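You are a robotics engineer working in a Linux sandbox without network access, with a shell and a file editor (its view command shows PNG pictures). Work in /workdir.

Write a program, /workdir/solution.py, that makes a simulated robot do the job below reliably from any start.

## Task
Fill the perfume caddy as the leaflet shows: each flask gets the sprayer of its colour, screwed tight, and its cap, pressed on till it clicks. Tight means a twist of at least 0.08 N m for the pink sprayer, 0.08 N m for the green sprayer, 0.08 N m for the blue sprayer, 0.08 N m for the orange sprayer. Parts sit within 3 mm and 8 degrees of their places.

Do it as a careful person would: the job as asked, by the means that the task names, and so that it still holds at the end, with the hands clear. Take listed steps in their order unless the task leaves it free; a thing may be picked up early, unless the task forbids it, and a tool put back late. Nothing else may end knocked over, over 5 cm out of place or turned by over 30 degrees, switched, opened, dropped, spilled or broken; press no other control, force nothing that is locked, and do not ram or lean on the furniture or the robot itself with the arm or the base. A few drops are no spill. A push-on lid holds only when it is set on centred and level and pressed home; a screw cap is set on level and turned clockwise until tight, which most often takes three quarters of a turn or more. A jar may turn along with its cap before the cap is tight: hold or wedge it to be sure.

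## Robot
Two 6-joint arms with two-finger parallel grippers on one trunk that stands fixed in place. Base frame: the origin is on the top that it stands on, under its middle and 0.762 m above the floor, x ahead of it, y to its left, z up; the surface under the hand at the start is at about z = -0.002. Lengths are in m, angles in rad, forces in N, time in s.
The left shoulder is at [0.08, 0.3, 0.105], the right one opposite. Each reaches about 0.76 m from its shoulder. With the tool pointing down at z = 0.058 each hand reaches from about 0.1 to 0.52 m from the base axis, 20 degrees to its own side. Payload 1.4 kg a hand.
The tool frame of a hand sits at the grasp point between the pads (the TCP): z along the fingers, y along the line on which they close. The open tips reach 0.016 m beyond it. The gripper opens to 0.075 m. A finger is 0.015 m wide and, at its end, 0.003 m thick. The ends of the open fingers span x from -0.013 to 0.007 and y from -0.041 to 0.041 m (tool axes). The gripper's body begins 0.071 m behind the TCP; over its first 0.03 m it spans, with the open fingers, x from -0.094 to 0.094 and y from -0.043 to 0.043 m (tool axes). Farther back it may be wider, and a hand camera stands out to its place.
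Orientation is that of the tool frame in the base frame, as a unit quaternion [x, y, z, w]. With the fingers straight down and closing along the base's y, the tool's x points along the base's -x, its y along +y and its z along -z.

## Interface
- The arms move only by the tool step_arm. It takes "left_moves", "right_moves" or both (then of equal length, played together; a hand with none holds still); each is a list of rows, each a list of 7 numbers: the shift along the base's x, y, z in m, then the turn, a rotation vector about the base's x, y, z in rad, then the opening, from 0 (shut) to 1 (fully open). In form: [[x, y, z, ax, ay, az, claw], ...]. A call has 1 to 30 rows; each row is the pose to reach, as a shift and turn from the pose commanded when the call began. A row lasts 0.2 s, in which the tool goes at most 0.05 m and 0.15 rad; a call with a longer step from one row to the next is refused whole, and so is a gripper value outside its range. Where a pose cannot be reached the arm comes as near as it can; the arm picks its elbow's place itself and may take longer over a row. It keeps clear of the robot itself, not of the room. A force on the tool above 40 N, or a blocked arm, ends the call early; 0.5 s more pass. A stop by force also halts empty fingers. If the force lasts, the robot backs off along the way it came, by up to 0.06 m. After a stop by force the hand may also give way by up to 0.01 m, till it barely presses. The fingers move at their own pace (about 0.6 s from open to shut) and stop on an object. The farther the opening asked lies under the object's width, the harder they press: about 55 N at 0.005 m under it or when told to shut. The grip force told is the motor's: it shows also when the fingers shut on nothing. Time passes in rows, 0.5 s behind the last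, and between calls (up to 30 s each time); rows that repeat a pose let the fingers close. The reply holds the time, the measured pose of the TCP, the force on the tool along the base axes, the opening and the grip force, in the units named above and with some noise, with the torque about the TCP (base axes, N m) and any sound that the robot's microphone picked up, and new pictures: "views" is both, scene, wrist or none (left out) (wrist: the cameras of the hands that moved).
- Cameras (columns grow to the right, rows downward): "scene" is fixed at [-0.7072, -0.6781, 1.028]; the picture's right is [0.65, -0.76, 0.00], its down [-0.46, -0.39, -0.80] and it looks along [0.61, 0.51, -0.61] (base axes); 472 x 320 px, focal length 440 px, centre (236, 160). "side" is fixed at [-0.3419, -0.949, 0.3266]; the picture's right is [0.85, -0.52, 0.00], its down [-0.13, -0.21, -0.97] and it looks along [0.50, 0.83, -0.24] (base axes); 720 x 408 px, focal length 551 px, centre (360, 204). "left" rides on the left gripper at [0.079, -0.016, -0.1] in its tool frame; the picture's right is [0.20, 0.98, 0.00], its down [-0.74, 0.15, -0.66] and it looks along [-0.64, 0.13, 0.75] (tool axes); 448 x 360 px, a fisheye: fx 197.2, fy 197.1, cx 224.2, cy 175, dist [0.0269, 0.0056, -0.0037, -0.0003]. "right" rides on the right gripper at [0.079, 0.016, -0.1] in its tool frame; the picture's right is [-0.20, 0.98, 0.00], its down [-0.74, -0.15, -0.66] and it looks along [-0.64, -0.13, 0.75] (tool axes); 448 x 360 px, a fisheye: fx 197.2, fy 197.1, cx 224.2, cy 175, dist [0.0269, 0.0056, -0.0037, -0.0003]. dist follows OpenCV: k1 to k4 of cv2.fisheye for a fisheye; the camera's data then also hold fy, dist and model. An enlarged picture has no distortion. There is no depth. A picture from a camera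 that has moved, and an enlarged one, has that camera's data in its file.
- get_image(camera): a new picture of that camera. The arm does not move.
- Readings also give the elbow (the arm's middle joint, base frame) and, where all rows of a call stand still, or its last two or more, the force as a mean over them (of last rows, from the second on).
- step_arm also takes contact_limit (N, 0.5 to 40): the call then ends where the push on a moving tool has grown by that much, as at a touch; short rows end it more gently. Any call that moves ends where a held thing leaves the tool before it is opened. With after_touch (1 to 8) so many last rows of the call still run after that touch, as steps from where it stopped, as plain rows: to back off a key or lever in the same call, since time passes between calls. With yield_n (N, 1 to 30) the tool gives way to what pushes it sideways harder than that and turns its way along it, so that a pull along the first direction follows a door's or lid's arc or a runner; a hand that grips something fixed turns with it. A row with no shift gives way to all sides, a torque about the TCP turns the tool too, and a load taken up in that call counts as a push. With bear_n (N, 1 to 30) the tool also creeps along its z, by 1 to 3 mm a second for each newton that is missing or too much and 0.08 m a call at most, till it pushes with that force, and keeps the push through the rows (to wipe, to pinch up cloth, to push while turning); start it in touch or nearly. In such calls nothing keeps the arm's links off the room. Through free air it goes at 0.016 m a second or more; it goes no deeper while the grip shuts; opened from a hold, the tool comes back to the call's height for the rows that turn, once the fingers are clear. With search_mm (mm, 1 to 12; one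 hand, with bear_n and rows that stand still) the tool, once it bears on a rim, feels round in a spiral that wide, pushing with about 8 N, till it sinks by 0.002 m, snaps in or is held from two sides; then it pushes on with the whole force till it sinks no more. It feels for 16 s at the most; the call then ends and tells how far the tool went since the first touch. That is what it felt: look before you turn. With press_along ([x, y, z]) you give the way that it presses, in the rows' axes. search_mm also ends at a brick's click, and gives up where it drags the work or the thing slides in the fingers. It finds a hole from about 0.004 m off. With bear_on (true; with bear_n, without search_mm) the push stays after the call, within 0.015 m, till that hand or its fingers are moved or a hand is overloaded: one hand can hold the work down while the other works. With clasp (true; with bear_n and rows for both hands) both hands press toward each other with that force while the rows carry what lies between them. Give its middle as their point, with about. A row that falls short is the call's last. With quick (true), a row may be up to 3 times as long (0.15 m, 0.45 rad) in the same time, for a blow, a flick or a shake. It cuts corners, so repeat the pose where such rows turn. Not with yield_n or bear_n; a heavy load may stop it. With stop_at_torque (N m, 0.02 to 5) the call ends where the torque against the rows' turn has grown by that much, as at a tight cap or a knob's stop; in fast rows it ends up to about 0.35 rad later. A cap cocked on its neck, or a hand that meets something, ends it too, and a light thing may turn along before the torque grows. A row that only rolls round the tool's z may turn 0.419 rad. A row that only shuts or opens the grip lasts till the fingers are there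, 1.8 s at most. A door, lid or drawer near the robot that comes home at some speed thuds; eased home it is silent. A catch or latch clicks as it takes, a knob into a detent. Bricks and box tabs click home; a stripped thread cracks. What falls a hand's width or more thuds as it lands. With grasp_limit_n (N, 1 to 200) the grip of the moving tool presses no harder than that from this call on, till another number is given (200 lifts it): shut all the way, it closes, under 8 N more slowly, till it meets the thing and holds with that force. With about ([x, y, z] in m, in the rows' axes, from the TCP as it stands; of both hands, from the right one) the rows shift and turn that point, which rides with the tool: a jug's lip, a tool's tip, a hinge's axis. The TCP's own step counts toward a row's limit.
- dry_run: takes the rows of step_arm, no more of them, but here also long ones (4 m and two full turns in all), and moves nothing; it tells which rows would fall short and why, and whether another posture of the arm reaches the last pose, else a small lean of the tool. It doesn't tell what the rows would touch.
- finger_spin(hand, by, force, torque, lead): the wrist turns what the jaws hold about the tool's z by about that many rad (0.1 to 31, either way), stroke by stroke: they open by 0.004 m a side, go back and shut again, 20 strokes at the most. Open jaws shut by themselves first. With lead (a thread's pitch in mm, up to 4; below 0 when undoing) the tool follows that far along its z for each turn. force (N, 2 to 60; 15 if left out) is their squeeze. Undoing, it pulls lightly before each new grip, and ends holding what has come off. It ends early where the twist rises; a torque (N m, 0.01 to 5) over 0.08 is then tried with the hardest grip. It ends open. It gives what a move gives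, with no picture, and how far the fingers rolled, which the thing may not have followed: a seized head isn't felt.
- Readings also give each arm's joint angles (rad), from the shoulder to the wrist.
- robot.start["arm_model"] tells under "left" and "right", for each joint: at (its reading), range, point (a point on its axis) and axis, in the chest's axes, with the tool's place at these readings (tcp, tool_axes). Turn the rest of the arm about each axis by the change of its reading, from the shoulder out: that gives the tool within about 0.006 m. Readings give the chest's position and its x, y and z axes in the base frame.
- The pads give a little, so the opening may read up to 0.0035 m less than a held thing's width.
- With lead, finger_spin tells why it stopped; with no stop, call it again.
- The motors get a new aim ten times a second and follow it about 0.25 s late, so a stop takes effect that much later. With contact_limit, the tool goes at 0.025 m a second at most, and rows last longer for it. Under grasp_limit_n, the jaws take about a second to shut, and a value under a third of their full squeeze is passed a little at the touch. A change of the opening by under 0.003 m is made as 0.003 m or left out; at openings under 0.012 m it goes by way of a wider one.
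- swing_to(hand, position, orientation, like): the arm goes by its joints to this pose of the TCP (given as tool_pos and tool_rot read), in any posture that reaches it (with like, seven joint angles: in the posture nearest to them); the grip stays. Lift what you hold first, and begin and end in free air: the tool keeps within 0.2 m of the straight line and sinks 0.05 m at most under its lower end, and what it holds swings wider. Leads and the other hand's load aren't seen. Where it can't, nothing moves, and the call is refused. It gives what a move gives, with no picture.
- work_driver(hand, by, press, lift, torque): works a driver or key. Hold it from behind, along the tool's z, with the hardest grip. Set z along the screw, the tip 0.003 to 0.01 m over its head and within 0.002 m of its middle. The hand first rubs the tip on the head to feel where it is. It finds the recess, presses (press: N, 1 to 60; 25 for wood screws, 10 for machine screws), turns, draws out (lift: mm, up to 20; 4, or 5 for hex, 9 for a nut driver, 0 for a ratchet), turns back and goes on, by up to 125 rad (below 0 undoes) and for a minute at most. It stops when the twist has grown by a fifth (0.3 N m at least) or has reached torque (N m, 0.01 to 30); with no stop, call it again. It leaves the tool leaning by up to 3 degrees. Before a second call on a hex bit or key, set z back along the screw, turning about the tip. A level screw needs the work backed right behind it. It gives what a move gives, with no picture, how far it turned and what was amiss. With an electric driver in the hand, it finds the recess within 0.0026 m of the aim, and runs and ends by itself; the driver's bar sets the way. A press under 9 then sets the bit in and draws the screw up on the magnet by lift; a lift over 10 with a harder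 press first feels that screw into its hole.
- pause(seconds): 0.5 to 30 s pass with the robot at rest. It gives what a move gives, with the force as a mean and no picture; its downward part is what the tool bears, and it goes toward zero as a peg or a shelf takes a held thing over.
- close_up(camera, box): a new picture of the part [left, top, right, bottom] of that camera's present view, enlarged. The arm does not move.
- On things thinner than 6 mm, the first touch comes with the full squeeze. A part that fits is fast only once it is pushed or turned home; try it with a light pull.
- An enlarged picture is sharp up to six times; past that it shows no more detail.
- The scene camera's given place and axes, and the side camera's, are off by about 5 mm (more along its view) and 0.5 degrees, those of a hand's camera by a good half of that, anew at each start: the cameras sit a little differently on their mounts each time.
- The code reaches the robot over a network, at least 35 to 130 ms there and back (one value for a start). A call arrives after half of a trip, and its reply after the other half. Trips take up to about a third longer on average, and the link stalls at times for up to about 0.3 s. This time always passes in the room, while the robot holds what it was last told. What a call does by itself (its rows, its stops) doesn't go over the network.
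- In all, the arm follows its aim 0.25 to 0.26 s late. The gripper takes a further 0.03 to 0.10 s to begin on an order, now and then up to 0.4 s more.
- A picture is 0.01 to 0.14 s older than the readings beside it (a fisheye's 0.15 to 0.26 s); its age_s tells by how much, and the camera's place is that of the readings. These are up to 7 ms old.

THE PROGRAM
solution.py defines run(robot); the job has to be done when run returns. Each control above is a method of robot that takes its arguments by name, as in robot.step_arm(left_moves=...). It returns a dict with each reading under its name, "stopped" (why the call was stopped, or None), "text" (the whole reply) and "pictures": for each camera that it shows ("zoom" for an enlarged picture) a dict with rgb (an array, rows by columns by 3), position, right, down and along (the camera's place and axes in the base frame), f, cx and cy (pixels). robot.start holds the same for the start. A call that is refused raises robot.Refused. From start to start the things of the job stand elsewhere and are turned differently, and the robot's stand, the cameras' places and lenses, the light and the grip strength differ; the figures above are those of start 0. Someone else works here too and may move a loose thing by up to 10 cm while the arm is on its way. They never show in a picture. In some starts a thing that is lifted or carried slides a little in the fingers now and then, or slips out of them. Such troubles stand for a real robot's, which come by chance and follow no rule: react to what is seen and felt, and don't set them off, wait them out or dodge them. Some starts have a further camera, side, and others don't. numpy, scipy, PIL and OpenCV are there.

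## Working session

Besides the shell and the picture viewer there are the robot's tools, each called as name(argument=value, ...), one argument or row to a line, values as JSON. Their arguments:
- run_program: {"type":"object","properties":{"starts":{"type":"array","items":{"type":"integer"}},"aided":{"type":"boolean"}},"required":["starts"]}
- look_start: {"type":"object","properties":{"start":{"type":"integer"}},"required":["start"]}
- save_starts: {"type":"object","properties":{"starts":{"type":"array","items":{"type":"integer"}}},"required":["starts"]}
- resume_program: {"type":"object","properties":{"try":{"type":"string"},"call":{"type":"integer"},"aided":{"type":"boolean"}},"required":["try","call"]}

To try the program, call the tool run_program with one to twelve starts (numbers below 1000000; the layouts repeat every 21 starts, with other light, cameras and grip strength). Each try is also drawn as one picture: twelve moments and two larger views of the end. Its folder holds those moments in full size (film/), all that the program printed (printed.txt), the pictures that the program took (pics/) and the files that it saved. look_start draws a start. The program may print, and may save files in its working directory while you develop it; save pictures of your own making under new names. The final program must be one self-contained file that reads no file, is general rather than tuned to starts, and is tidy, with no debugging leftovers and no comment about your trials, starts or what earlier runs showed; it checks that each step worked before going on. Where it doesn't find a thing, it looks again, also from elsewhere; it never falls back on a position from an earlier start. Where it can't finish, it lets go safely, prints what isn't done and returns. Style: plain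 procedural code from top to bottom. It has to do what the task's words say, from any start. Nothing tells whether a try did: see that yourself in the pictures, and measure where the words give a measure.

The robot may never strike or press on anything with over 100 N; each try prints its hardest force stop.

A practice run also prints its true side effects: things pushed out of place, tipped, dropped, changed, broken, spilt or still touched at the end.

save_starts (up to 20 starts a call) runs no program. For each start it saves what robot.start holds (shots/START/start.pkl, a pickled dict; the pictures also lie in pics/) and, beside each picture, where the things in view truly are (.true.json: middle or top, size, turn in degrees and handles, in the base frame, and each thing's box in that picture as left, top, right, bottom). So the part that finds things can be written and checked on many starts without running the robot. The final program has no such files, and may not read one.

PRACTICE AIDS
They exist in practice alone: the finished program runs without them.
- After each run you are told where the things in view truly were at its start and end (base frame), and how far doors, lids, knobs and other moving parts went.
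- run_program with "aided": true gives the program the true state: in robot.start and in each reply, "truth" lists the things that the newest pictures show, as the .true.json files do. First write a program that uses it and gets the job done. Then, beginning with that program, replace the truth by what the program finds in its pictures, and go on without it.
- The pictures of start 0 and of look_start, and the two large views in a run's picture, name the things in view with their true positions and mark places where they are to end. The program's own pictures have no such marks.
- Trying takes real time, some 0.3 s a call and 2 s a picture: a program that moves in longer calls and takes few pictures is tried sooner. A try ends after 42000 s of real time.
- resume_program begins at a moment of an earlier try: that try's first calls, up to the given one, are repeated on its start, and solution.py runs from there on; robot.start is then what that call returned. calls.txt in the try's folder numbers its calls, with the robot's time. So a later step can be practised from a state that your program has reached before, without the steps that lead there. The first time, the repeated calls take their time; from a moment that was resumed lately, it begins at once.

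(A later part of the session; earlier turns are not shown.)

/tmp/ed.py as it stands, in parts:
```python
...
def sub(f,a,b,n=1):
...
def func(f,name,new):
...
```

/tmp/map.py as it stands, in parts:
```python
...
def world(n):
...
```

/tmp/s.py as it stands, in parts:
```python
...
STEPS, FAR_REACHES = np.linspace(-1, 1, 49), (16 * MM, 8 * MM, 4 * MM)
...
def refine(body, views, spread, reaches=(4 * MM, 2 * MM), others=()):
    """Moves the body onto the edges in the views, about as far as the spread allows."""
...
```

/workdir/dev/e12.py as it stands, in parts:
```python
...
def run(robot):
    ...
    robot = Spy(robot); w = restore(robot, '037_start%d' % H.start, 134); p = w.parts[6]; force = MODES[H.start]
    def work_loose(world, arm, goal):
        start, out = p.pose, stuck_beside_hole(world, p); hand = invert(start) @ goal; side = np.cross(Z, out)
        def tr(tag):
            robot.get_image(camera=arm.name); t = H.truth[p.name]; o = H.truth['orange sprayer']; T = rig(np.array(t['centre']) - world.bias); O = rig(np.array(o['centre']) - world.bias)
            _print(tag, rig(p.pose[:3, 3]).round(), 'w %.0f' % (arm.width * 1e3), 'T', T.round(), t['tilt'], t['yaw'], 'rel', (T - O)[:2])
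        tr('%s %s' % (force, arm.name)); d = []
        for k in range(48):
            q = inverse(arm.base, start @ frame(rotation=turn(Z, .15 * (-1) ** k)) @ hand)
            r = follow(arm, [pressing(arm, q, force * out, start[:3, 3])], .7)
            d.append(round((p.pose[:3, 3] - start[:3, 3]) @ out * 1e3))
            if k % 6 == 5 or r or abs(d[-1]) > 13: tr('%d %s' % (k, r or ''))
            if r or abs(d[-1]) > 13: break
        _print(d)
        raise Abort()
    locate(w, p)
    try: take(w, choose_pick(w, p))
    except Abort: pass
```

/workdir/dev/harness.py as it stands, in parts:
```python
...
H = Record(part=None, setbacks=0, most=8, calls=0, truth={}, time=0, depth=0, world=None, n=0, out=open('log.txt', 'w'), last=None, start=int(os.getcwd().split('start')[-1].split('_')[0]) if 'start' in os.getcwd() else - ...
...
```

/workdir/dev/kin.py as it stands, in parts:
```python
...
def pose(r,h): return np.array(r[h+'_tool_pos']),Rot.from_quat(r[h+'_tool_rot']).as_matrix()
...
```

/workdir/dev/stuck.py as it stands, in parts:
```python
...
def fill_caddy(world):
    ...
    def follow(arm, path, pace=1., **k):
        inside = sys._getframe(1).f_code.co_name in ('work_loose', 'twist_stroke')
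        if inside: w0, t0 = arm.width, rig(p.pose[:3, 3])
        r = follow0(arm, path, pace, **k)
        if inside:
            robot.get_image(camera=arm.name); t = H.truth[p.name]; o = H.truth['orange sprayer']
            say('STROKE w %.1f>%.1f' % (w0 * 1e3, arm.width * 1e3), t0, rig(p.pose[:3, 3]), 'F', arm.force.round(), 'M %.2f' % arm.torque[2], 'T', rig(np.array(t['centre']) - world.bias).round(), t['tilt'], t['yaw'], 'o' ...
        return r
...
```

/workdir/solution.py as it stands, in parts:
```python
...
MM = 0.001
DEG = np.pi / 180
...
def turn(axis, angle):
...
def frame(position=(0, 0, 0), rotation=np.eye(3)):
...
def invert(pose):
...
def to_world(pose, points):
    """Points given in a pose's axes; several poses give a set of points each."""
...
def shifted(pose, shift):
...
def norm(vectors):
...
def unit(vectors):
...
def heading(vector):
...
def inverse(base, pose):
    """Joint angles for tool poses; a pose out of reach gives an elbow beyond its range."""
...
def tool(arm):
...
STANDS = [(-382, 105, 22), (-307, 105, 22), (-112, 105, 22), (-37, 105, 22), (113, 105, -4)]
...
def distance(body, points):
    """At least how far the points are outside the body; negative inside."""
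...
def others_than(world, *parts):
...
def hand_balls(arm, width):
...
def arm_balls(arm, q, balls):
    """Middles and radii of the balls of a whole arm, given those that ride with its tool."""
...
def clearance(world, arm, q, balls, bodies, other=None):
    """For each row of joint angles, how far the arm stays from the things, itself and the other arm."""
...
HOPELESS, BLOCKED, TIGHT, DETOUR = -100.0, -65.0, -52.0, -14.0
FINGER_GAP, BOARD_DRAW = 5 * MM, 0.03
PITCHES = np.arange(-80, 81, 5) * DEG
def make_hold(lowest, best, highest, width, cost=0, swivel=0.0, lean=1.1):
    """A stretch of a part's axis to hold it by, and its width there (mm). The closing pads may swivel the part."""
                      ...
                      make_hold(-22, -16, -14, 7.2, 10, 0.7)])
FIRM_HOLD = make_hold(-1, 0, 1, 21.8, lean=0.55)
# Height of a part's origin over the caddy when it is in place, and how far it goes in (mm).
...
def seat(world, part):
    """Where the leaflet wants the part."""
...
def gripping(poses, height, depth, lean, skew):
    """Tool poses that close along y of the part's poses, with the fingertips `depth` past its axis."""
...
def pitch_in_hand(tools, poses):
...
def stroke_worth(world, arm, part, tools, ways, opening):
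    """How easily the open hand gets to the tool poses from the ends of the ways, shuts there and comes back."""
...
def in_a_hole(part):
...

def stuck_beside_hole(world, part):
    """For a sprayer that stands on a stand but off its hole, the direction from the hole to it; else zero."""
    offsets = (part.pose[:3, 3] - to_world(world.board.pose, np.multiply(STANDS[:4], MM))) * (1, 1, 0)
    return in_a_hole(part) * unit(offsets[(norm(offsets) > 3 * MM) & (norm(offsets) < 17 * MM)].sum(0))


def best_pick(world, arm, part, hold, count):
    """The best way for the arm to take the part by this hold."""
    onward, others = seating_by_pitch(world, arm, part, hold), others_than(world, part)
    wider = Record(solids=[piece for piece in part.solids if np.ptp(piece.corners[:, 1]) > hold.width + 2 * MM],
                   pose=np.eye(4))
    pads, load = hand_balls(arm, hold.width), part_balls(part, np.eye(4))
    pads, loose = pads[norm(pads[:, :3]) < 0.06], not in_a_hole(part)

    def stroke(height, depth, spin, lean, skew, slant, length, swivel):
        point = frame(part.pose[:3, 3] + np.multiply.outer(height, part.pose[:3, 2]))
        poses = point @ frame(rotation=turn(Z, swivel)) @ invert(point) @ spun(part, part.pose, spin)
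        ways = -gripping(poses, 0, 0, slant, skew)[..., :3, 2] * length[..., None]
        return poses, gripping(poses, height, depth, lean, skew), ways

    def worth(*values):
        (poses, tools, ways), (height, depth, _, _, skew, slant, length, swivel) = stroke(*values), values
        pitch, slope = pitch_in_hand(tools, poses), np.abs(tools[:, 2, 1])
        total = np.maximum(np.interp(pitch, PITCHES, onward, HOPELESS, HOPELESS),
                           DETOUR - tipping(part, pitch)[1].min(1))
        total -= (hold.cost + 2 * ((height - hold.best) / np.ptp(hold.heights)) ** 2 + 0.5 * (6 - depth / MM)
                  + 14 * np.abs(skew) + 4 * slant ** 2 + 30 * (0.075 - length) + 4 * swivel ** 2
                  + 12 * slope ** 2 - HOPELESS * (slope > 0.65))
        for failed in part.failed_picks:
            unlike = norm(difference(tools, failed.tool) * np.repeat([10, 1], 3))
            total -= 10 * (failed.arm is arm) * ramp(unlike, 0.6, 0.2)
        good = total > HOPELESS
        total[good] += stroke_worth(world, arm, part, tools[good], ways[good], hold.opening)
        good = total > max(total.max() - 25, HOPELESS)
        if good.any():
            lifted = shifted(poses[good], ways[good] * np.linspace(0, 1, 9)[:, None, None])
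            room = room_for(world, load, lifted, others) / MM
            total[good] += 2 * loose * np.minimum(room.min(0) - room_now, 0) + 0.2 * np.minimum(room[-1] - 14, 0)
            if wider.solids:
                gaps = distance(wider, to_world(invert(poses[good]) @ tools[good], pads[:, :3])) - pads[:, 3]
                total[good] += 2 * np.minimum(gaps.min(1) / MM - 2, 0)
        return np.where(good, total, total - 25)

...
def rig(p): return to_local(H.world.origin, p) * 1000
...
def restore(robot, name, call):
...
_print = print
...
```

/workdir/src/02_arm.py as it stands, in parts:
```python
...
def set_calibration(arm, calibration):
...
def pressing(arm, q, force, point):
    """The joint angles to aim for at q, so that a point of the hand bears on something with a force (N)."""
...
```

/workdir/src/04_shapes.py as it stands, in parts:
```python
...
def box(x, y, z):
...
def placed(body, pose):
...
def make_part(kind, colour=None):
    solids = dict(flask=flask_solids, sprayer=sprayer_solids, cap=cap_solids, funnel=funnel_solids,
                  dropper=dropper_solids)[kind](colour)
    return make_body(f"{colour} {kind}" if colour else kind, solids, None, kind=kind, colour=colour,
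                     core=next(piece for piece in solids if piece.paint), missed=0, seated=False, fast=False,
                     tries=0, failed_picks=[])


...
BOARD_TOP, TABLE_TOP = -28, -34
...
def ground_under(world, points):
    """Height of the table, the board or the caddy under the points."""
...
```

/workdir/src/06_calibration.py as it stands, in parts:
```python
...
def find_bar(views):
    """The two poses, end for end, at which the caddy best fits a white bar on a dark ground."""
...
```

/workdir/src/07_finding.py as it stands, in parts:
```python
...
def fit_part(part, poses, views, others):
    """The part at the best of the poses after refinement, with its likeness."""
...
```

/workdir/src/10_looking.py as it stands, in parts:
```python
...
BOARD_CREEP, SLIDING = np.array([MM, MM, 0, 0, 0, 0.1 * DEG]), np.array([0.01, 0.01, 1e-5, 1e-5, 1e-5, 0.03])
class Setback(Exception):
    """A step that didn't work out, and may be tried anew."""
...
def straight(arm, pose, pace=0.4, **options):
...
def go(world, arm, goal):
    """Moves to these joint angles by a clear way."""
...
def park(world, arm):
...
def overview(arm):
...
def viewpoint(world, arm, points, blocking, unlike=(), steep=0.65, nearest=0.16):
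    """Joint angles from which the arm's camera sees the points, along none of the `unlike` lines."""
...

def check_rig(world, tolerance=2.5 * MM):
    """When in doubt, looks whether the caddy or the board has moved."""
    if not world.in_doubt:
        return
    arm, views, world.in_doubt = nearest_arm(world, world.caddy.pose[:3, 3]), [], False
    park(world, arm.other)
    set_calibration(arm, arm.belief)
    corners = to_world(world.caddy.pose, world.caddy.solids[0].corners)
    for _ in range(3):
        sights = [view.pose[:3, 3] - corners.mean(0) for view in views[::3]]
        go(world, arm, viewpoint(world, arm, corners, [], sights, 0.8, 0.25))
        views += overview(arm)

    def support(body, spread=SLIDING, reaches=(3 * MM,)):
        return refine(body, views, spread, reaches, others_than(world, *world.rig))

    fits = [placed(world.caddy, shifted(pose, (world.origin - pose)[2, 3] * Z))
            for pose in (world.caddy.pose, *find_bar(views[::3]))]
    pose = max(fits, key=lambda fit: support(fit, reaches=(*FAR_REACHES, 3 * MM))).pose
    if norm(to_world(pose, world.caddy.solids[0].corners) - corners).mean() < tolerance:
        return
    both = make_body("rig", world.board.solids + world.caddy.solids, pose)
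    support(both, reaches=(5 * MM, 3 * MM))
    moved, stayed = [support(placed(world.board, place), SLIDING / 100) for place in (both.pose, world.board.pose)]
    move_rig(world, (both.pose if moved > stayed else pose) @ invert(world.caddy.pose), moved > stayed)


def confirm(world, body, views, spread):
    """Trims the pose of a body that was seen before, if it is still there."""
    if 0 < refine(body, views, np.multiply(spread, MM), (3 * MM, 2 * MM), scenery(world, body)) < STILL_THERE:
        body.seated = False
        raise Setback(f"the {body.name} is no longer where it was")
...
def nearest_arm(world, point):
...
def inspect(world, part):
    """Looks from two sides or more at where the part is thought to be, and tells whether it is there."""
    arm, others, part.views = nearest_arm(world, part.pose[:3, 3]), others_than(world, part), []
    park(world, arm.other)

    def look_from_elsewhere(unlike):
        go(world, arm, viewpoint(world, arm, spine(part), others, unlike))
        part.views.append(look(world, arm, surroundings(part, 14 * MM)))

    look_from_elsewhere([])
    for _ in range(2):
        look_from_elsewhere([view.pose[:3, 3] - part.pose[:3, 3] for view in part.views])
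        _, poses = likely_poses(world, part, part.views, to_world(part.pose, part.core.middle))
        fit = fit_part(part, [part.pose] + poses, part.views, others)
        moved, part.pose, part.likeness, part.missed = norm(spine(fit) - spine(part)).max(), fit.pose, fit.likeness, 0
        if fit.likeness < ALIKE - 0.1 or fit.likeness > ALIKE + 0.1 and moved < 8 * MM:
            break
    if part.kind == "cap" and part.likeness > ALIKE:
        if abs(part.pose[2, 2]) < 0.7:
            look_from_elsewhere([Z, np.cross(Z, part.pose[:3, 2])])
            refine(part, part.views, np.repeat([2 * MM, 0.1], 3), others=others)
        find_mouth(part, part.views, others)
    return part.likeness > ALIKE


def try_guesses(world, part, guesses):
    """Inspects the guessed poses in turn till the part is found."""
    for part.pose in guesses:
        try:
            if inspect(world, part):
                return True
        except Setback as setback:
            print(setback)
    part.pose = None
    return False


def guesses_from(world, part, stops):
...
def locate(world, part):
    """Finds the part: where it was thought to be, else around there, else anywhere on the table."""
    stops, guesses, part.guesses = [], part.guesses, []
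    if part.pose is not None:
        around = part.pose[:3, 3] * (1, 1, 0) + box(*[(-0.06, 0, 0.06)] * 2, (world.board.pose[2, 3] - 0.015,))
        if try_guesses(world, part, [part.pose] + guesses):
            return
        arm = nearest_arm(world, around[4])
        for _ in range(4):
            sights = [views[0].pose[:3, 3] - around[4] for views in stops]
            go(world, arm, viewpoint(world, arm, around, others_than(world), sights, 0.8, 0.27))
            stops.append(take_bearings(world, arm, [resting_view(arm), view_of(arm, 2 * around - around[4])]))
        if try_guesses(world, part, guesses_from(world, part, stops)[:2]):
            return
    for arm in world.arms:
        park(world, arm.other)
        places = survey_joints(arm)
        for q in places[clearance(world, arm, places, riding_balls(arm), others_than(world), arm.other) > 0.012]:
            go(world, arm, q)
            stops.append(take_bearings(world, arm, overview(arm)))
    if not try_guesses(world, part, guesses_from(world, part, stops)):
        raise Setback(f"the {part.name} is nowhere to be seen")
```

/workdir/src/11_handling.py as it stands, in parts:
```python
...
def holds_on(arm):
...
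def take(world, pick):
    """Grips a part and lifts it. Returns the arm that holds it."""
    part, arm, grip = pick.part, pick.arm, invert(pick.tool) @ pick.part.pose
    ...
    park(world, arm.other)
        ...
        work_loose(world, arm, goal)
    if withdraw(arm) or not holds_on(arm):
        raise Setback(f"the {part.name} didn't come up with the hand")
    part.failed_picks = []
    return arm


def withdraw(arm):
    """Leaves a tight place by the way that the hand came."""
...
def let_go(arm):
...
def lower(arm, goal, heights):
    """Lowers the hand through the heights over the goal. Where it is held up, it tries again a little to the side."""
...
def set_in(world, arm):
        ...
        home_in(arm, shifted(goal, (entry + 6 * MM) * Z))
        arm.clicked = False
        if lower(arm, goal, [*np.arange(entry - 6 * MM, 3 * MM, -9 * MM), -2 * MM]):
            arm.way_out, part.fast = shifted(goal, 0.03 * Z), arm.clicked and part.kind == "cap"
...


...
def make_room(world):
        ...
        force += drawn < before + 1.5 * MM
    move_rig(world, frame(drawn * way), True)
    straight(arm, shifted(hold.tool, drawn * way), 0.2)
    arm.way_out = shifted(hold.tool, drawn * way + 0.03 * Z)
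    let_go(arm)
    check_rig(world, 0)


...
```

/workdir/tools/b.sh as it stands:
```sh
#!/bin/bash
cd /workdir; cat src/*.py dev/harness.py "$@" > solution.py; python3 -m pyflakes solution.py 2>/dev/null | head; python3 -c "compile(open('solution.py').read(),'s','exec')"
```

```bash
cd /workdir; sed -n 75,226p src/07_finding.py; sed -n 45,88p src/05_edges.py
```

```text
    cells = grid(*[np.arange(low, high, CELL) for low, high in zip(SPACE_LOW, SPACE_HIGH)])
    points = to_world(world.origin, cells.reshape(-1, 3))
    votes = paint_votes(views, points)
    filled = (votes[0] >= 2) & (votes[PAINTS.index("ground")] < 0.4 * votes[0])
    filled[filled] = distance(world.chest, points[filled]) > 4 * MM
    votes[:, ~filled] = 0
    votes[:, filled] = paint_votes(views, points[filled], [world.board, world.caddy, world.chest])
    votes[PAINTS.index("ground")] = votes[0] - votes[PAINTS.index("ground")]
    return dict(zip(PAINTS, (votes / (votes[0] + np.float32(1))).reshape((-1,) + cells.shape[:3])))


def blobs(share):
    """Middles of the compact blobs in a paint's shares, in the cells' frame, the strongest first."""
    weight = share ** 3
    mass = ndimage.gaussian_filter(weight, 1.2) - 1.5 * ndimage.gaussian_filter(weight, (4, 4, 1.2))
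    peaks = np.argwhere((mass == ndimage.maximum_filter(mass, 3)) & (mass > 0.01))
    cells, middles = np.argwhere(weight > 0.005), []
    for middle in sorted(peaks, key=lambda peak: -mass[tuple(peak)])[:60]:
        near = cells[norm(cells - middle) < 8]
        for _ in range(3):
            middle = np.average(near, 0, weight[tuple(near.T)] * np.exp(-(norm(near - middle) / 2.6) ** 4))
        if all(norm(middle - other) > 2.5 for other in middles):
            middles.append(middle)
    return [SPACE_LOW + CELL * middle for middle in middles]


def pointing(axes):
    """Rotations that bring z onto the axes and keep y level."""
    return turn(Z, heading(axes)) @ turn(Y, np.arccos(np.clip(axes[..., 2], -1, 1)))


def rested(world, part, poses):
    """The poses lowered or raised till the part touches the ground."""
    corners = to_world(poses, part.corners)
    inner = 0.7 * corners + 0.3 * poses[..., None, :3, 3]
    return shifted(poses, (ground_under(world, inner) - corners[..., 2]).max(-1)[..., None] * Z)


def filling(part, views, poses, shifts):
    """For each pose and shift, how well the outlines of the part's pieces enclose their paints."""
    scores = []
    for piece in part.solids:
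        if not piece.paint or piece.flat:
            continue
        corners = to_world(poses, piece.corners[::1 + len(piece.corners) // 40])
        middle, score = corners.mean((0, 1)), 0
        for view in views:
            around = turn(Z, np.arange(8) * np.pi / 4)[:, 0] @ pointing(unit(view.pose[:3, 3] - middle)).T
            rim = np.take_along_axis(corners, (corners @ around.T).argmax(1)[..., None], 1)
            rim, around = (rim + np.roll(rim, 1, 1)) / 2, unit(around + np.roll(around, 1, 0))
            moves, own = project(view, middle + shifts) - project(view, middle), painted(view, piece.paint)
            inside, outside = [project(view, rim + gap * MM * around)[:, None] + moves[:, None]
                               for gap in (-1.5, 6 if piece.paint == "steel" else 3)]
            covered = (own + painted(view, *[other.paint for other in part.solids])) / 2 if piece is part.core else own
            score += (look_up(covered, inside) - 0.8 * look_up(own, outside)).mean(-1) / len(views)
        scores.append(np.maximum(score, 0) + 0.1)
    return np.prod(scores, 0) ** (1 / len(scores))


def likely_poses(world, part, views, middle):
    """Ways in which the part could stand or lie with its main piece near the middle, and a score."""
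    tilts = dict(flask=[90], sprayer=np.arange(8, 125, 8), cap=[18, 90, 180], funnel=[15, 115],
                 dropper=[80, 100])[part.kind]
    headings = np.arange(0, 360, 6 if part.kind == "sprayer" else 12) * DEG
    upright = turn(Z, np.arange(0, 90, 22.5 if part.kind == "flask" else 90) * DEG)
    turns = np.vstack([upright, *(turn(Z, headings)[:, None] @ turn(Y, np.multiply(tilts, DEG)))])
    poses = frame(middle, turns) @ frame(-part.core.middle)
    if part.kind == "sprayer":
        shifts = box(*[(-3, 0, 3)] * 3) * MM
    else:
        poses, shifts = rested(world, part, poses), box(*[np.linspace(-9, 9, 7)] * 2, (0,)) * MM
    scores = filling(part, views, poses, shifts)
    poses, scores = shifted(poses, shifts[scores.argmax(1)]), scores.max(1)
    best, chosen = scores.max(), list(poses[:len(upright)])
    while len(chosen) < 7:
        scores -= poses[:, :3, 2] @ chosen[-1][:3, 2] > np.cos(17 * DEG)
        chosen.append(poses[scores.argmax()])
    return best, chosen


def best_views(views, point, others, count):
    """The sharpest views of a point, each from another place."""
    chosen = []
    for view in sorted(views, key=lambda each: norm(each.pose[:3, 3] - point) / each.lens["f"]):
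        eye = view.pose[:3, 3]
        if len(chosen) == count or any(norm(eye - other.pose[:3, 3]) <= MM for other in chosen):
            continue
        if in_picture(view, point + box(*[(-9, 9)] * 3) * MM).mean() > 0.7 and not hidden(point[None], eye, others):
            chosen.append(view)
    return chosen


def likeness(part, views, others):
    """How well the views show every paint of the part where it is placed, from 0 to 1."""
    edges = gather_edges(views, part, 3 * MM, others)
    if edges is None:
        return 0.0
    _, merit = nearest_edges(edges, 0 * edges.grain, 0.6 * MM)
    paints = part.paints[edges.index]
    counts = np.bincount(paints)
    means = (np.bincount(paints, merit) + 1.5) / (counts + 10)
    top = max(to_world(part.pose, part.corners)[:, 2]) - part.pose[2, 3]
    votes = paint_votes(views, part.pose[:3, 3] + top * Z + box((-6, 0, 6), (-6, 0, 6), (25,)) * MM)
    taller = len(views) > 3 and not votes[PAINTS.index("ground")].all()
    return np.exp(np.average(np.log(means), weights=np.sqrt(counts))) * (1 - 0.25 * taller)


def fit_part(part, poses, views, others):
    """The part at the best of the poses after refinement, with its likeness."""
    spread, tries = np.repeat([4 * MM, 0.2], 3), [placed(part, pose) for pose in poses]
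    for count, reaches, keep in ((5, (5 * MM,), 3), (9, (4 * MM, 2.5 * MM), 1)):
        for each in tries:
            refine(each, views[:count], spread, reaches, others)
            each.likeness = likeness(each, views[:count], others)
        tries = sorted(tries, key=lambda each: -each.likeness)[:keep]
    return tries[0]


def others_than(world, *parts):
    return [body for body in (world.board, world.caddy, world.chest, world.shunned, *world.parts)
            if body.pose is not None and all(body is not part for part in parts)]


def sightings(world, part, views, space):
    """Fits of the part to the likeliest blobs that no other thing accounts for, the best first."""
    others, tries = others_than(world, part), []
    covered = sum(space[paint] for paint in {piece.paint for piece in part.solids} - {None})
    for middle in blobs(np.minimum(np.minimum(covered, space[None]), 1.4 * space[part.core.paint])):
        point = to_world(world.origin, middle)
        if len(tries) < 16 and all(distance(body, point) > 0 for body in others):
            near = best_views(views, point, others, 9)
            if near:
                tries.append((*likely_poses(world, part, near[:6], point), near))
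    tries.sort(key=lambda each: -each[0])
    return sorted([fit_part(part, poses, near, others) for _, poses, near in tries[:4]], key=lambda fit: -fit.likeness)


def note_clutter(world, space):
    """Whatever else stands on the table: cells never seen as ground, from the table up."""
    solid_cells = (space["ground"] > 0.88 * space[None]) & (space[None] > 0.7)
    world.clutter = np.cumprod(solid_cells, 2).astype(bool) & solid_cells[..., :3].all(2, keepdims=True)
    sort_out_clutter(world)


def sort_out_clutter(world):
    """Takes the known things out of the clutter, and measures the room around the rest."""
    points = to_world(world.origin, SPACE_LOW + CELL * np.argwhere(world.clutter[..., :1]))
    known = np.min([distance(body, points) for body in others_than(world)], 0) < 12 * MM
    for arm in world.arms:
        known |= norm((points - arm.base[:3, 3])[:, :2]) < 0.15
    world.clutter[world.clutter[..., 0]] &= ~known[:, None]
    world.room = CELL * ndimage.distance_transform_edt(~np.pad(world.clutter, ((0, 0), (0, 0), (0, 14))))
    return edges


def gather_edges(views, body, reach, others=()):
    found = []
    for number, view in enumerate(views):
        edges = outline(view, body, others)
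        if len(edges.points) > 5:
            edges.view = np.full(len(edges.points), number)
            found.append(vars(edge_profiles(view, edges, reach)))
    return Record(**{key: np.concatenate([each[key] for each in found]) for key in found[0]}) if found else None


def nearest_edges(edges, expected, tolerance):
    """Offset and weight of the best picture edge near where each sample is expected."""
    tolerance = np.hypot(tolerance, 0.7 * edges.grain)
    merit = edges.strength * np.exp(-0.5 * ((edges.offsets - expected[:, None]) / tolerance[:, None]) ** 2)
    best = np.arange(len(merit)), merit.argmax(1)
    return edges.offsets[best], merit[best]


def edge_noise(edges):
    return 4 * np.hypot(0.15 * MM, 0.4 * edges.grain)


def levers(edges, origin):
    return np.c_[edges.across, np.cross(edges.points - origin, edges.across)]


def refine(body, views, spread, reaches=(4 * MM, 2 * MM), others=()):
    """Moves the body onto the edges in the views, about as far as the spread allows."""
    prior, support = body.pose, 0.0
    for reach in reaches:
        edges = gather_edges(views, body, reach, others)
        if edges is None:
            return 0.0
        slopes, step = levers(edges, body.pose[:3, 3]), np.zeros(6)
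        for tolerance in np.geomspace(0.5, 0.12, 10) * reach:
            offsets, merit = nearest_edges(edges, slopes @ step, tolerance)
            weighted = slopes.T * merit / edge_noise(edges) ** 2
            step = np.linalg.solve(weighted @ slopes + np.diag(spread ** -2.0),
                                   weighted @ offsets - difference(body.pose, prior) / spread ** 2)
        body.pose, support = nudged(body.pose, step), merit.mean()
    return support
```

```bash
cd /workdir && sed -n '/^def find_bar/,$p' src/06_calibration.py; cat runs/036_start48/printed.txt | cut -c1-150 | uniq -c | head -40; ls runs/036_start48/pics | wc -l
```

```text
def find_bar(views):
    """The two poses, end for end, at which the caddy best fits a white bar on a dark ground."""
    cell = 4 * MM
    places = grid(np.arange(0.05, 0.65, cell), np.arange(-0.6, 0.6, cell), [-0.005 - TABLE_TOP * MM])[:, :, 0]
    whiteness = np.ma.median(np.ma.masked_invalid(colours_at(views, places.reshape(-1, 3)).min(-1)), 0)
    whiteness = np.log(15 + whiteness.filled(np.ma.median(whiteness))).reshape(places.shape[:2])
    around, yaws, scores = grid(*[np.arange(-45, 46) * cell] * 2, [0])[:, :, 0], np.arange(0, 180, 2) * DEG, []
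    for yaw in yaws:
        beyond = (np.abs(around @ turn(Z, yaw))[..., :2] - np.array(CADDY_HALF) * MM).max(-1)
        inside, rim = beyond < 0, (beyond >= 0) & (beyond < 0.02)
        scores.append(cv2.filter2D(whiteness, -1, inside / inside.sum() - rim / rim.sum()))
    best = np.unravel_index(np.argmax(scores), np.shape(scores))
    return frame(places[best[1:]], turn(Z, yaws[best[0]] + np.array([0, np.pi])))


def find_rig(views):
    """The pose of the caddy and the board that it stands on."""
    model, spread = make_body("rig", caddy_solids() + board_solids()), np.array([0.01, 0.01, 0.01, 0.01, 0.01, 0.03])
    rigs = [placed(model, pose) for pose in find_bar(views)]
    rig = max(rigs, key=lambda each: refine(each, views, spread, FAR_REACHES))
    return frame(rig.pose[:3, 3], turn(Z, heading(rig.pose[:3, 0])))
      1 The pink sprayer is tight at 0.39 N m.
      1 The green sprayer is tight at 0.38 N m.
      2 Setback: the blue sprayer is stuck.
      5 Setback: the blue sprayer is nowhere to be seen.
      7 Setback: the orange sprayer is nowhere to be seen.
      1 Setback: the green cap is no longer where it was.
      1 Traceback (most recent call last):
      1   File "<frozen runpy>", line 203, in _run_module_as_main
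      1   File "<frozen runpy>", line 88, in _run_code
      1   File "solution.py", line 2188, in run
      1     fill_caddy(world)
      1     ~~~~~~~~~~^^^^^^^
      1   File "solution.py", line 2179, in fill_caddy
      1     if attempt(world, recover) and attempt(world, look_over) and not next_part(world):
      1                                    ~~~~~~~^^^^^^^^^^^^^^^^^^
      1   File "solution.py", line 2149, in attempt
      1     step(world, *arguments)
      1     ~~~~^^^^^^^^^^^^^^^^^^^
      1   File "solution.py", line 2143, in look_over
      1     part.seated = inspect(world, part) and in_place(world, part)
      1                   ~~~~~~~^^^^^^^^^^^^^
      1   File "solution.py", line 1699, in inspect
      1     arm, others, part.views = nearest_arm(world, part.pose[:3, 3]), others_than(world, part), []
      1                                                  ~~~~~~~~~^^^^^^^
      1 TypeError: 'NoneType' object is not subscriptable
2938
```

```bash
cd /workdir && df -h . | tail -1; grep -n "FAR_REACHES =" src/*.py; cat > /tmp/e.py <<'EOF'
exec(open('/workdir/tools/ed.py').read())
sub('09', "FINGER_GAP, BOARD_DRAW = 5 * MM, 0.03", "FINGER_GAP, BOARD_DRAW, EASED_OUT = 5 * MM, 0.03, 12 * MM")
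sub('09', "FIRM_HOLD = make_hold(-1, 0, 1, 21.8, lean=0.55)", "FIRM_HOLD = make_hold(-1, 0, 2, 21.8, lean=0.8)")
func('09', 'stuck_beside_hole', '''
def stuck_beside_hole(world, part):
    """For a sprayer whose tube is in a stand but off its hole, the direction from the hole to it; else zero."""
    ends = to_world(part.pose, np.outer((0, -45 * MM), Z))[:, None]
    collar, tip = (ends - to_world(world.board.pose, np.multiply(STANDS[:4], MM))) * (1, 1, 0)
    return in_a_hole(part) * unit(collar[(norm(collar) > 3 * MM) & (norm(tip) < 17 * MM)].sum(0))
''')
sub('09', "    pads, loose = pads[norm(pads[:, :3]) < 0.06], not in_a_hole(part)\n",
 "    pads, loose, outward = pads[norm(pads[:, :3]) < 0.06], not in_a_hole(part), stuck_beside_hole(world, part)\n")
sub('09', "                  + 12 * slope ** 2 - HOPELESS * (slope > 0.65))",
 "                  + 12 * slope ** 2 - HOPELESS * (slope > 0.65) + 60 * norm(np.cross(tools[:, :3, 1], outward)) ** 2)")
sub('09', """        total[good] += stroke_worth(world, arm, part, tools[good], ways[good], hold.opening)
""", """        total[good] += stroke_worth(world, arm, part, tools[good], ways[good], hold.opening)
        if outward.any():
            eased = shifted(tools[good], EASED_OUT * outward)
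            total[good] += stroke_worth(world, arm, part, eased, ways[good], hold.width)
""")
EOF
python3 /tmp/e.py; tools/b.sh; cat > dev/plan7.py <<'EOF'
import os; os.chdir('/tmp')
exec(open('/workdir/solution.py').read())
for s in (27,48,69,90):
    w=restore(None,'037_start%d'%s,134); p=w.parts[6]; p.pose=frame(to_world(w.origin,np.array([-109.5,113.3,31])*MM))
    for q in w.parts[:6]: q.pose=seat(w,q); q.seated=True
    out=stuck_beside_hole(w,p)
    for arm in w.arms:
        k=best_pick(w,arm,p,FIRM_HOLD,9000)
        def c(d,a,z=0): return clearance(w,arm,inverse(arm.base,shifted(p.pose@frame(rotation=turn(Z,np.array([-a,a])))@invert(p.pose)@k.tool,d*MM*out+z*MM*Z)),hand_balls(arm,.022),others_than(w,p)).min()*1e3
        _print(s,arm.name,'worth %.0f h %.1f pitch %.0f radial %.0f'%(k.worth,k.height*1e3,pitch_in_hand(k.tool,p.pose)/DEG,np.arcsin(norm(np.cross(k.tool[:3,1],out)))/DEG),k.way*1e3,(invert(k.tool)@p.pose)[:3,3]*1e3,np.array([c(d,.15,3) for d in (0,6,12,18,24)]))
EOF
python3 dev/plan7.py
```

```text
/dev/vda        252G   14G   68G  17% /
src/05_edges.py:22:STEPS, FAR_REACHES = np.linspace(-1, 1, 49), (16 * MM, 8 * MM, 4 * MM)
27 left worth -29 h 1.6 pitch -46 radial 30 [-0.  -0.  68.3] [ 2.1  0.  13.1] [  5.3   1.2  -3.3  -9.  -14.1]
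27 right worth -12 h 1.7 pitch -46 radial 1 [-0. -0. 75.] [ 2.2  0.  13.7] [  7.5   4.   -1.8  -7.5 -12.6]
48 left worth -29 h 1.4 pitch -46 radial 32 [-0. -0. 75.] [ 2.   0.  11.4] [  5.    0.9  -3.2  -8.9 -13.6]
48 right worth -13 h 1.5 pitch -46 radial 1 [-0.  -0.  64.9] [ 2.1  0.  13.5] [  7.3   3.7  -2.   -7.8 -12.8]
69 left worth -28 h 0.6 pitch -46 radial 30 [-0.  -0.  68.7] [ 1.5  0.  12.1] [  4.8   0.8  -3.2  -8.9 -14.1]
69 right worth -12 h 1.6 pitch -46 radial 0 [-0.  -0.  66.6] [ 2.2  0.  13.6] [  7.4   4.5  -1.2  -6.9 -11.8]
90 left worth -28 h 1.5 pitch -46 radial 30 [-0.  -0.  73.1] [ 2.1  0.  13. ] [  5.7   1.6  -3.2  -8.7 -13.7]
90 right worth -12 h 1.9 pitch -46 radial 0 [-0.  -0.  74.9] [ 2.4  0.  13. ] [  7.2   4.5  -1.2  -7.  -12. ]
```

```bash
cd /workdir && grep -h "leant" runs/037_start48/log.txt | cut -c1-300 | head -3; cat > dev/plan7.py <<'EOF'
import os; os.chdir('/tmp')
exec(open('/workdir/solution.py').read())
w=restore(None,'037_start48',134); p=w.parts[6]; p.pose=frame(to_world(w.origin,np.array([-109.5,113.3,31])*MM))
for q in w.parts[:6]: q.pose=seat(w,q); q.seated=True
out=stuck_beside_hole(w,p); _print(rig(w.chest.pose[:3,3]))
for arm,sp in ((w.arms[1],heading(out)+np.pi/2),(w.arms[0],heading(out)-np.pi/2)):
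  for lean in (-50,-40,-30,-15,0):
    t=gripping(frame(p.pose[:3,3],turn(Z,sp)),1*MM,6*MM,lean*DEG,0); row=[]
    for d in (0,12,20):
      best=(1,)
      for a in (-.15,.15):
        q=inverse(arm.base,shifted(p.pose@frame(rotation=turn(Z,a))@invert(p.pose)@t,d*MM*out+3*MM*Z)); b=hand_balls(arm,.022); m,r=arm_balls(arm,q,b)
        for i,s in enumerate(w.chest.solids):
            dd=distance(Record(pose=w.chest.pose,solids=[s]),m)-r; j=dd.argmin(); best=min(best,(dd[j],i,str((b[j]*1e3).round()) if j<len(b) else 'limb%d'%(j-len(b)),a))
      row.append('%.0f s%d %s %s'%(best[0]*1e3,*best[1:]))
    _print(arm.name,lean,row)
EOF
python3 dev/plan7.py
```

```text
 247  270.6      !! step_arm None the right forearm leant on something, up to 5 N
 248  270.6      STROKE w 20.8>19.9 [-110.8  119.    30. ] [-108.5  123.8   32.7] F [ 4.  1. -2.] M 0.19 T [-105.  119.   14.] 0 -176.0 o [-81.  80.] the arm leant on something
[-176.5  190.3    0.4]
right -50 ['11 s3 [-48. -35. -77.  13.] 0.15', '-1 s3 [-48. -35. -77.  13.] 0.15', '-8 s3 [-48. -35. -77.  13.] 0.15']
right -40 ['8 s3 [-84. -22. -49.  13.] -0.15', '-4 s3 [-84. -22. -49.  13.] -0.15', '-11 s3 [-48. -35. -77.  13.] 0.15']
right -30 ['1 s3 [-84. -22. -49.  13.] -0.15', '-9 s3 [-84. -22. -49.  13.] -0.15', '-12 s3 [-48. -35. -77.  13.] 0.15']
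right -15 ['-11 s3 [-80. -35. -77.  13.] -0.15', '-21 s4 [-80. -35. -77.  13.] -0.15', '-23 s4 [-80. -35. -77.  13.] -0.15']
right 0 ['176 s3 limb12 -0.15', '173 s3 limb12 -0.15', '170 s3 limb12 -0.15']
left -50 ['-49 s4 limb0 -0.15', '-60 s4 limb0 -0.15', '-67 s4 limb0 -0.15']
left -40 ['-29 s3 limb0 -0.15', '-40 s3 limb0 -0.15', '-46 s4 limb0 -0.15']
left -30 ['-11 s3 limb0 -0.15', '-21 s3 limb0 -0.15', '-28 s3 limb0 -0.15']
left -15 ['-2 s3 [  87.  -17. -110.   21.] -0.15', '-4 s3 [-32.  35. -77.  13.] 0.15', '162 s3 limb12 -0.15']
left 0 ['169 s6 limb12 0.15', '167 s6 limb12 0.15', '166 s6 limb12 0.15']
```

```bash
cd /workdir && cat > /tmp/e.py <<'EOF'
exec(open('/workdir/tools/ed.py').read())
func('11', 'work_loose', '''
def work_loose(world, arm, goal):
    """Twists a stuck sprayer to and fro under a light outward push, till it follows a light pull upward."""
    part, start, outward = arm.held, arm.held.pose, stuck_beside_hole(world, arm.held)
    twisted = inverse(arm.base, start @ frame(rotation=turn(Z, np.array([0.15, -0.15]))) @ invert(start) @ goal)
    world.in_doubt, part.failed_picks = True, []
    for stroke, force in enumerate(np.linspace(2, 4, 70)):
        if follow(arm, pressing(arm, twisted[stroke % 2], force * outward, start[:3, 3]), 0.7) or not holds_on(arm):
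            break
        if (part.pose - start)[:3, 3] @ outward > EASED_OUT:
            eased = tool(arm)
            straight(arm, shifted(eased, 15 * MM * Z), 0.15)
            if tool(arm)[2, 3] > eased[2, 3] + 10 * MM:
                arm.way_out = shifted(eased, (arm.way_out - eased)[2, 3] * Z)
                return
    straight(arm, tool(arm))
    let_go(arm)
    part.pose = start
    raise Setback(f"the {part.name} is stuck")
''')
sub('11', "    move_rig(world, frame(drawn * way), True)\n", "    move_rig(world, *[shifted(body.pose, drawn * way) for body in world.rig])\n")
sub('11', """    withdraw(arm)
    locate(world, sprayer)
""", """    withdraw(arm)
    sprayer.pose = frame(top - 12 * MM * Z)
    locate(world, sprayer)
""")
func('10', 'move_rig', '''
def move_rig(world, board_pose, caddy_pose):
    """Notes that the board and the caddy have moved to these poses, and with them what they bear."""
    for part in world.parts:
        if part.pose is None or any(part is arm.held for arm in world.arms):
            continue
        ground = (ground_under(world, part.pose[:3, 3]) - world.board.pose[2, 3]) / MM
        if ground > BOARD_TOP + 1:
            part.pose = caddy_pose @ invert(world.caddy.pose) @ part.pose
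        elif ground > TABLE_TOP + 1:
            part.pose = board_pose @ invert(world.board.pose) @ part.pose
    world.board.pose, world.caddy.pose = board_pose, caddy_pose
''')
func('10', 'check_rig', '''
def check_rig(world, tolerance=2.5 * MM):
    """When in doubt, looks whether the caddy or the board has moved."""
    if not world.in_doubt:
        return
    arm, views, world.in_doubt = nearest_arm(world, world.caddy.pose[:3, 3]), [], False
    park(world, arm.other)
    set_calibration(arm, arm.belief)
    corners = to_world(world.caddy.pose, world.caddy.solids[0].corners)
    for _ in range(3):
        sights = [view.pose[:3, 3] - corners.mean(0) for view in views[::3]]
        go(world, arm, viewpoint(world, arm, corners, [], sights, 0.8, 0.25))
        views += overview(arm)

    def best_pose(body, poses):
        fits = [placed(body, shifted(pose, (world.origin - pose)[2, 3] * Z)) for pose in 2 * poses]
        supports = [refine(fit, views, SLIDING, FAR_REACHES * (k < len(poses)) + (5 * MM, 3 * MM),
                           others_than(world, *world.rig)) for k, fit in enumerate(fits)]
        return fits[np.argmax(supports)].pose

    def apart(one, other):
        return norm(to_world(other @ invert(one), corners) - corners).mean()

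    caddy = best_pose(world.caddy, [world.caddy.pose, *find_bar(views[::3])])
    carried = caddy @ invert(world.caddy.pose) @ world.board.pose
    board = best_pose(world.board, [carried, *shifted(world.board.pose, box(*[(-0.025, 0, 0.025)] * 2, (0,)))])
    if apart(board, carried) > 3 * MM:
        move_rig(world, board, caddy)
    elif apart(caddy, world.caddy.pose) > tolerance:
        move_rig(world, carried, caddy)
''')
sub('10', """    arm, others, part.views = nearest_arm(world, part.pose[:3, 3]), others_than(world, part), []
    park(world, arm.other)

    def look_from""", """    arm, others, expected, part.views = nearest_arm(world, part.pose[:3, 3]), others_than(world, part), part.pose, []
    park(world, arm.other)

    def look_from""")
sub('10', "        fit = fit_part(part, [part.pose] + poses, part.views, others)\n",
  "        fit = fit_part(part, [part.pose] + [expected] * (part.pose is not expected) + poses, part.views, others)\n")
sub('10', """    part.pose = None
    return False
""", """    part.pose, part.seated = None, False
    return False
""")
sub('10', """    if not try_guesses(world, part, guesses_from(world, part, stops)):
""", """    if not try_guesses(world, part, guesses_from(world, part, stops) + [seat(world, part)] * part.delivered):
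""")
sub('04', "tries=0, failed_picks=[])", "delivered=False, tries=0, failed_picks=[])")
sub('11', """        arm.clicked = False
        if lower(""", """        arm.clicked, part.delivered = False, True
        if lower(""")
sub('10', '"""Finds the part: where it was thought to be, else around there, else anywhere on the table."""', '"""Finds the part: where it was thought to be, else around there, else anywhere on the table or in its seat."""')
EOF
python3 /tmp/e.py; python3 - <<'EOF'
s=open('/workdir/dev/stuck.py').read()
s=s.replace("        if inside:\n            robot.get_image","        if inside: H.n += 1\n        if inside and (r or H.n % 4 == 0):\n            robot.get_image")
open('/workdir/dev/stuck.py','w').write(s)
EOF
tools/b.sh dev/stuck.py; awk 'length>120' src/*.py; sed -n '/^def align_to_rig/,/^def adopt/p' src/06_calibration.py
```

```text
def align_to_rig(stops, rig, reaches, matches=None, others=()):
    """Adjusts the calibrations till the edges of the rig's bodies lie on those in the pictures."""
    chain = linearise(stops)
    for reach in reaches:
        seen = [(k, stop.pose, gather_edges(stop.views, body, reach, [*rig, *others]))
                for k, stop in enumerate(stops) for body in rig]
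        for tolerance in np.geomspace(0.5, 0.12, 6) * reach:
            weights, pulls, merits = np.zeros((len(stops), 6, 6)), np.zeros((len(stops), 6)), [0.0]
            for k, pose, edges in seen:
                if edges is not None:
                    slopes = -levers(edges, pose[:3, 3])
                    expected = slopes @ difference(stops[k].pose, pose)
                    offsets, merit = nearest_edges(edges, expected, tolerance)
                    weighted = slopes.T * merit / edge_noise(edges) ** 2
                    weights[k] += weighted @ slopes
                    pulls[k] += weighted @ (offsets - expected)
                    merits.extend(merit)
            weight, pull = meeting_terms(stops, matches, 0) if matches else (0, 0)
            adjust(chain, weight + block_diag(*weights), pull + pulls.ravel())
    chain.support = np.mean(merits)
    return chain


def colours_at(views, points):
    """Colours that the views show at the points; NaN where a view doesn't show them."""
    colours = np.full((len(views), len(points), 3), np.nan, np.float32)
    for row, view in zip(colours, views):
        shown = in_picture(view, points)
        row[shown] = look_up(view.rgb, project(view, points[shown]))
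    return colours


def find_bar(views):
    """The two poses, end for end, at which the caddy best fits a white bar on a dark ground."""
    cell = 4 * MM
    places = grid(np.arange(0.05, 0.65, cell), np.arange(-0.6, 0.6, cell), [-0.005 - TABLE_TOP * MM])[:, :, 0]
    whiteness = np.ma.median(np.ma.masked_invalid(colours_at(views, places.reshape(-1, 3)).min(-1)), 0)
    whiteness = np.log(15 + whiteness.filled(np.ma.median(whiteness))).reshape(places.shape[:2])
    around, yaws, scores = grid(*[np.arange(-45, 46) * cell] * 2, [0])[:, :, 0], np.arange(0, 180, 2) * DEG, []
    for yaw in yaws:
        beyond = (np.abs(around @ turn(Z, yaw))[..., :2] - np.array(CADDY_HALF) * MM).max(-1)
        inside, rim = beyond < 0, (beyond >= 0) & (beyond < 0.02)
        scores.append(cv2.filter2D(whiteness, -1, inside / inside.sum() - rim / rim.sum()))
    best = np.unravel_index(np.argmax(scores), np.shape(scores))
    return frame(places[best[1:]], turn(Z, yaws[best[0]] + np.array([0, np.pi])))


def find_rig(views):
    """The pose of the caddy and the board that it stands on."""
    model, spread = make_body("rig", caddy_solids() + board_solids()), np.array([0.01, 0.01, 0.01, 0.01, 0.01, 0.03])
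    rigs = [placed(model, pose) for pose in find_bar(views)]
    rig = max(rigs, key=lambda each: refine(each, views, spread, FAR_REACHES))
    return frame(rig.pose[:3, 3], turn(Z, heading(rig.pose[:3, 0])))
```

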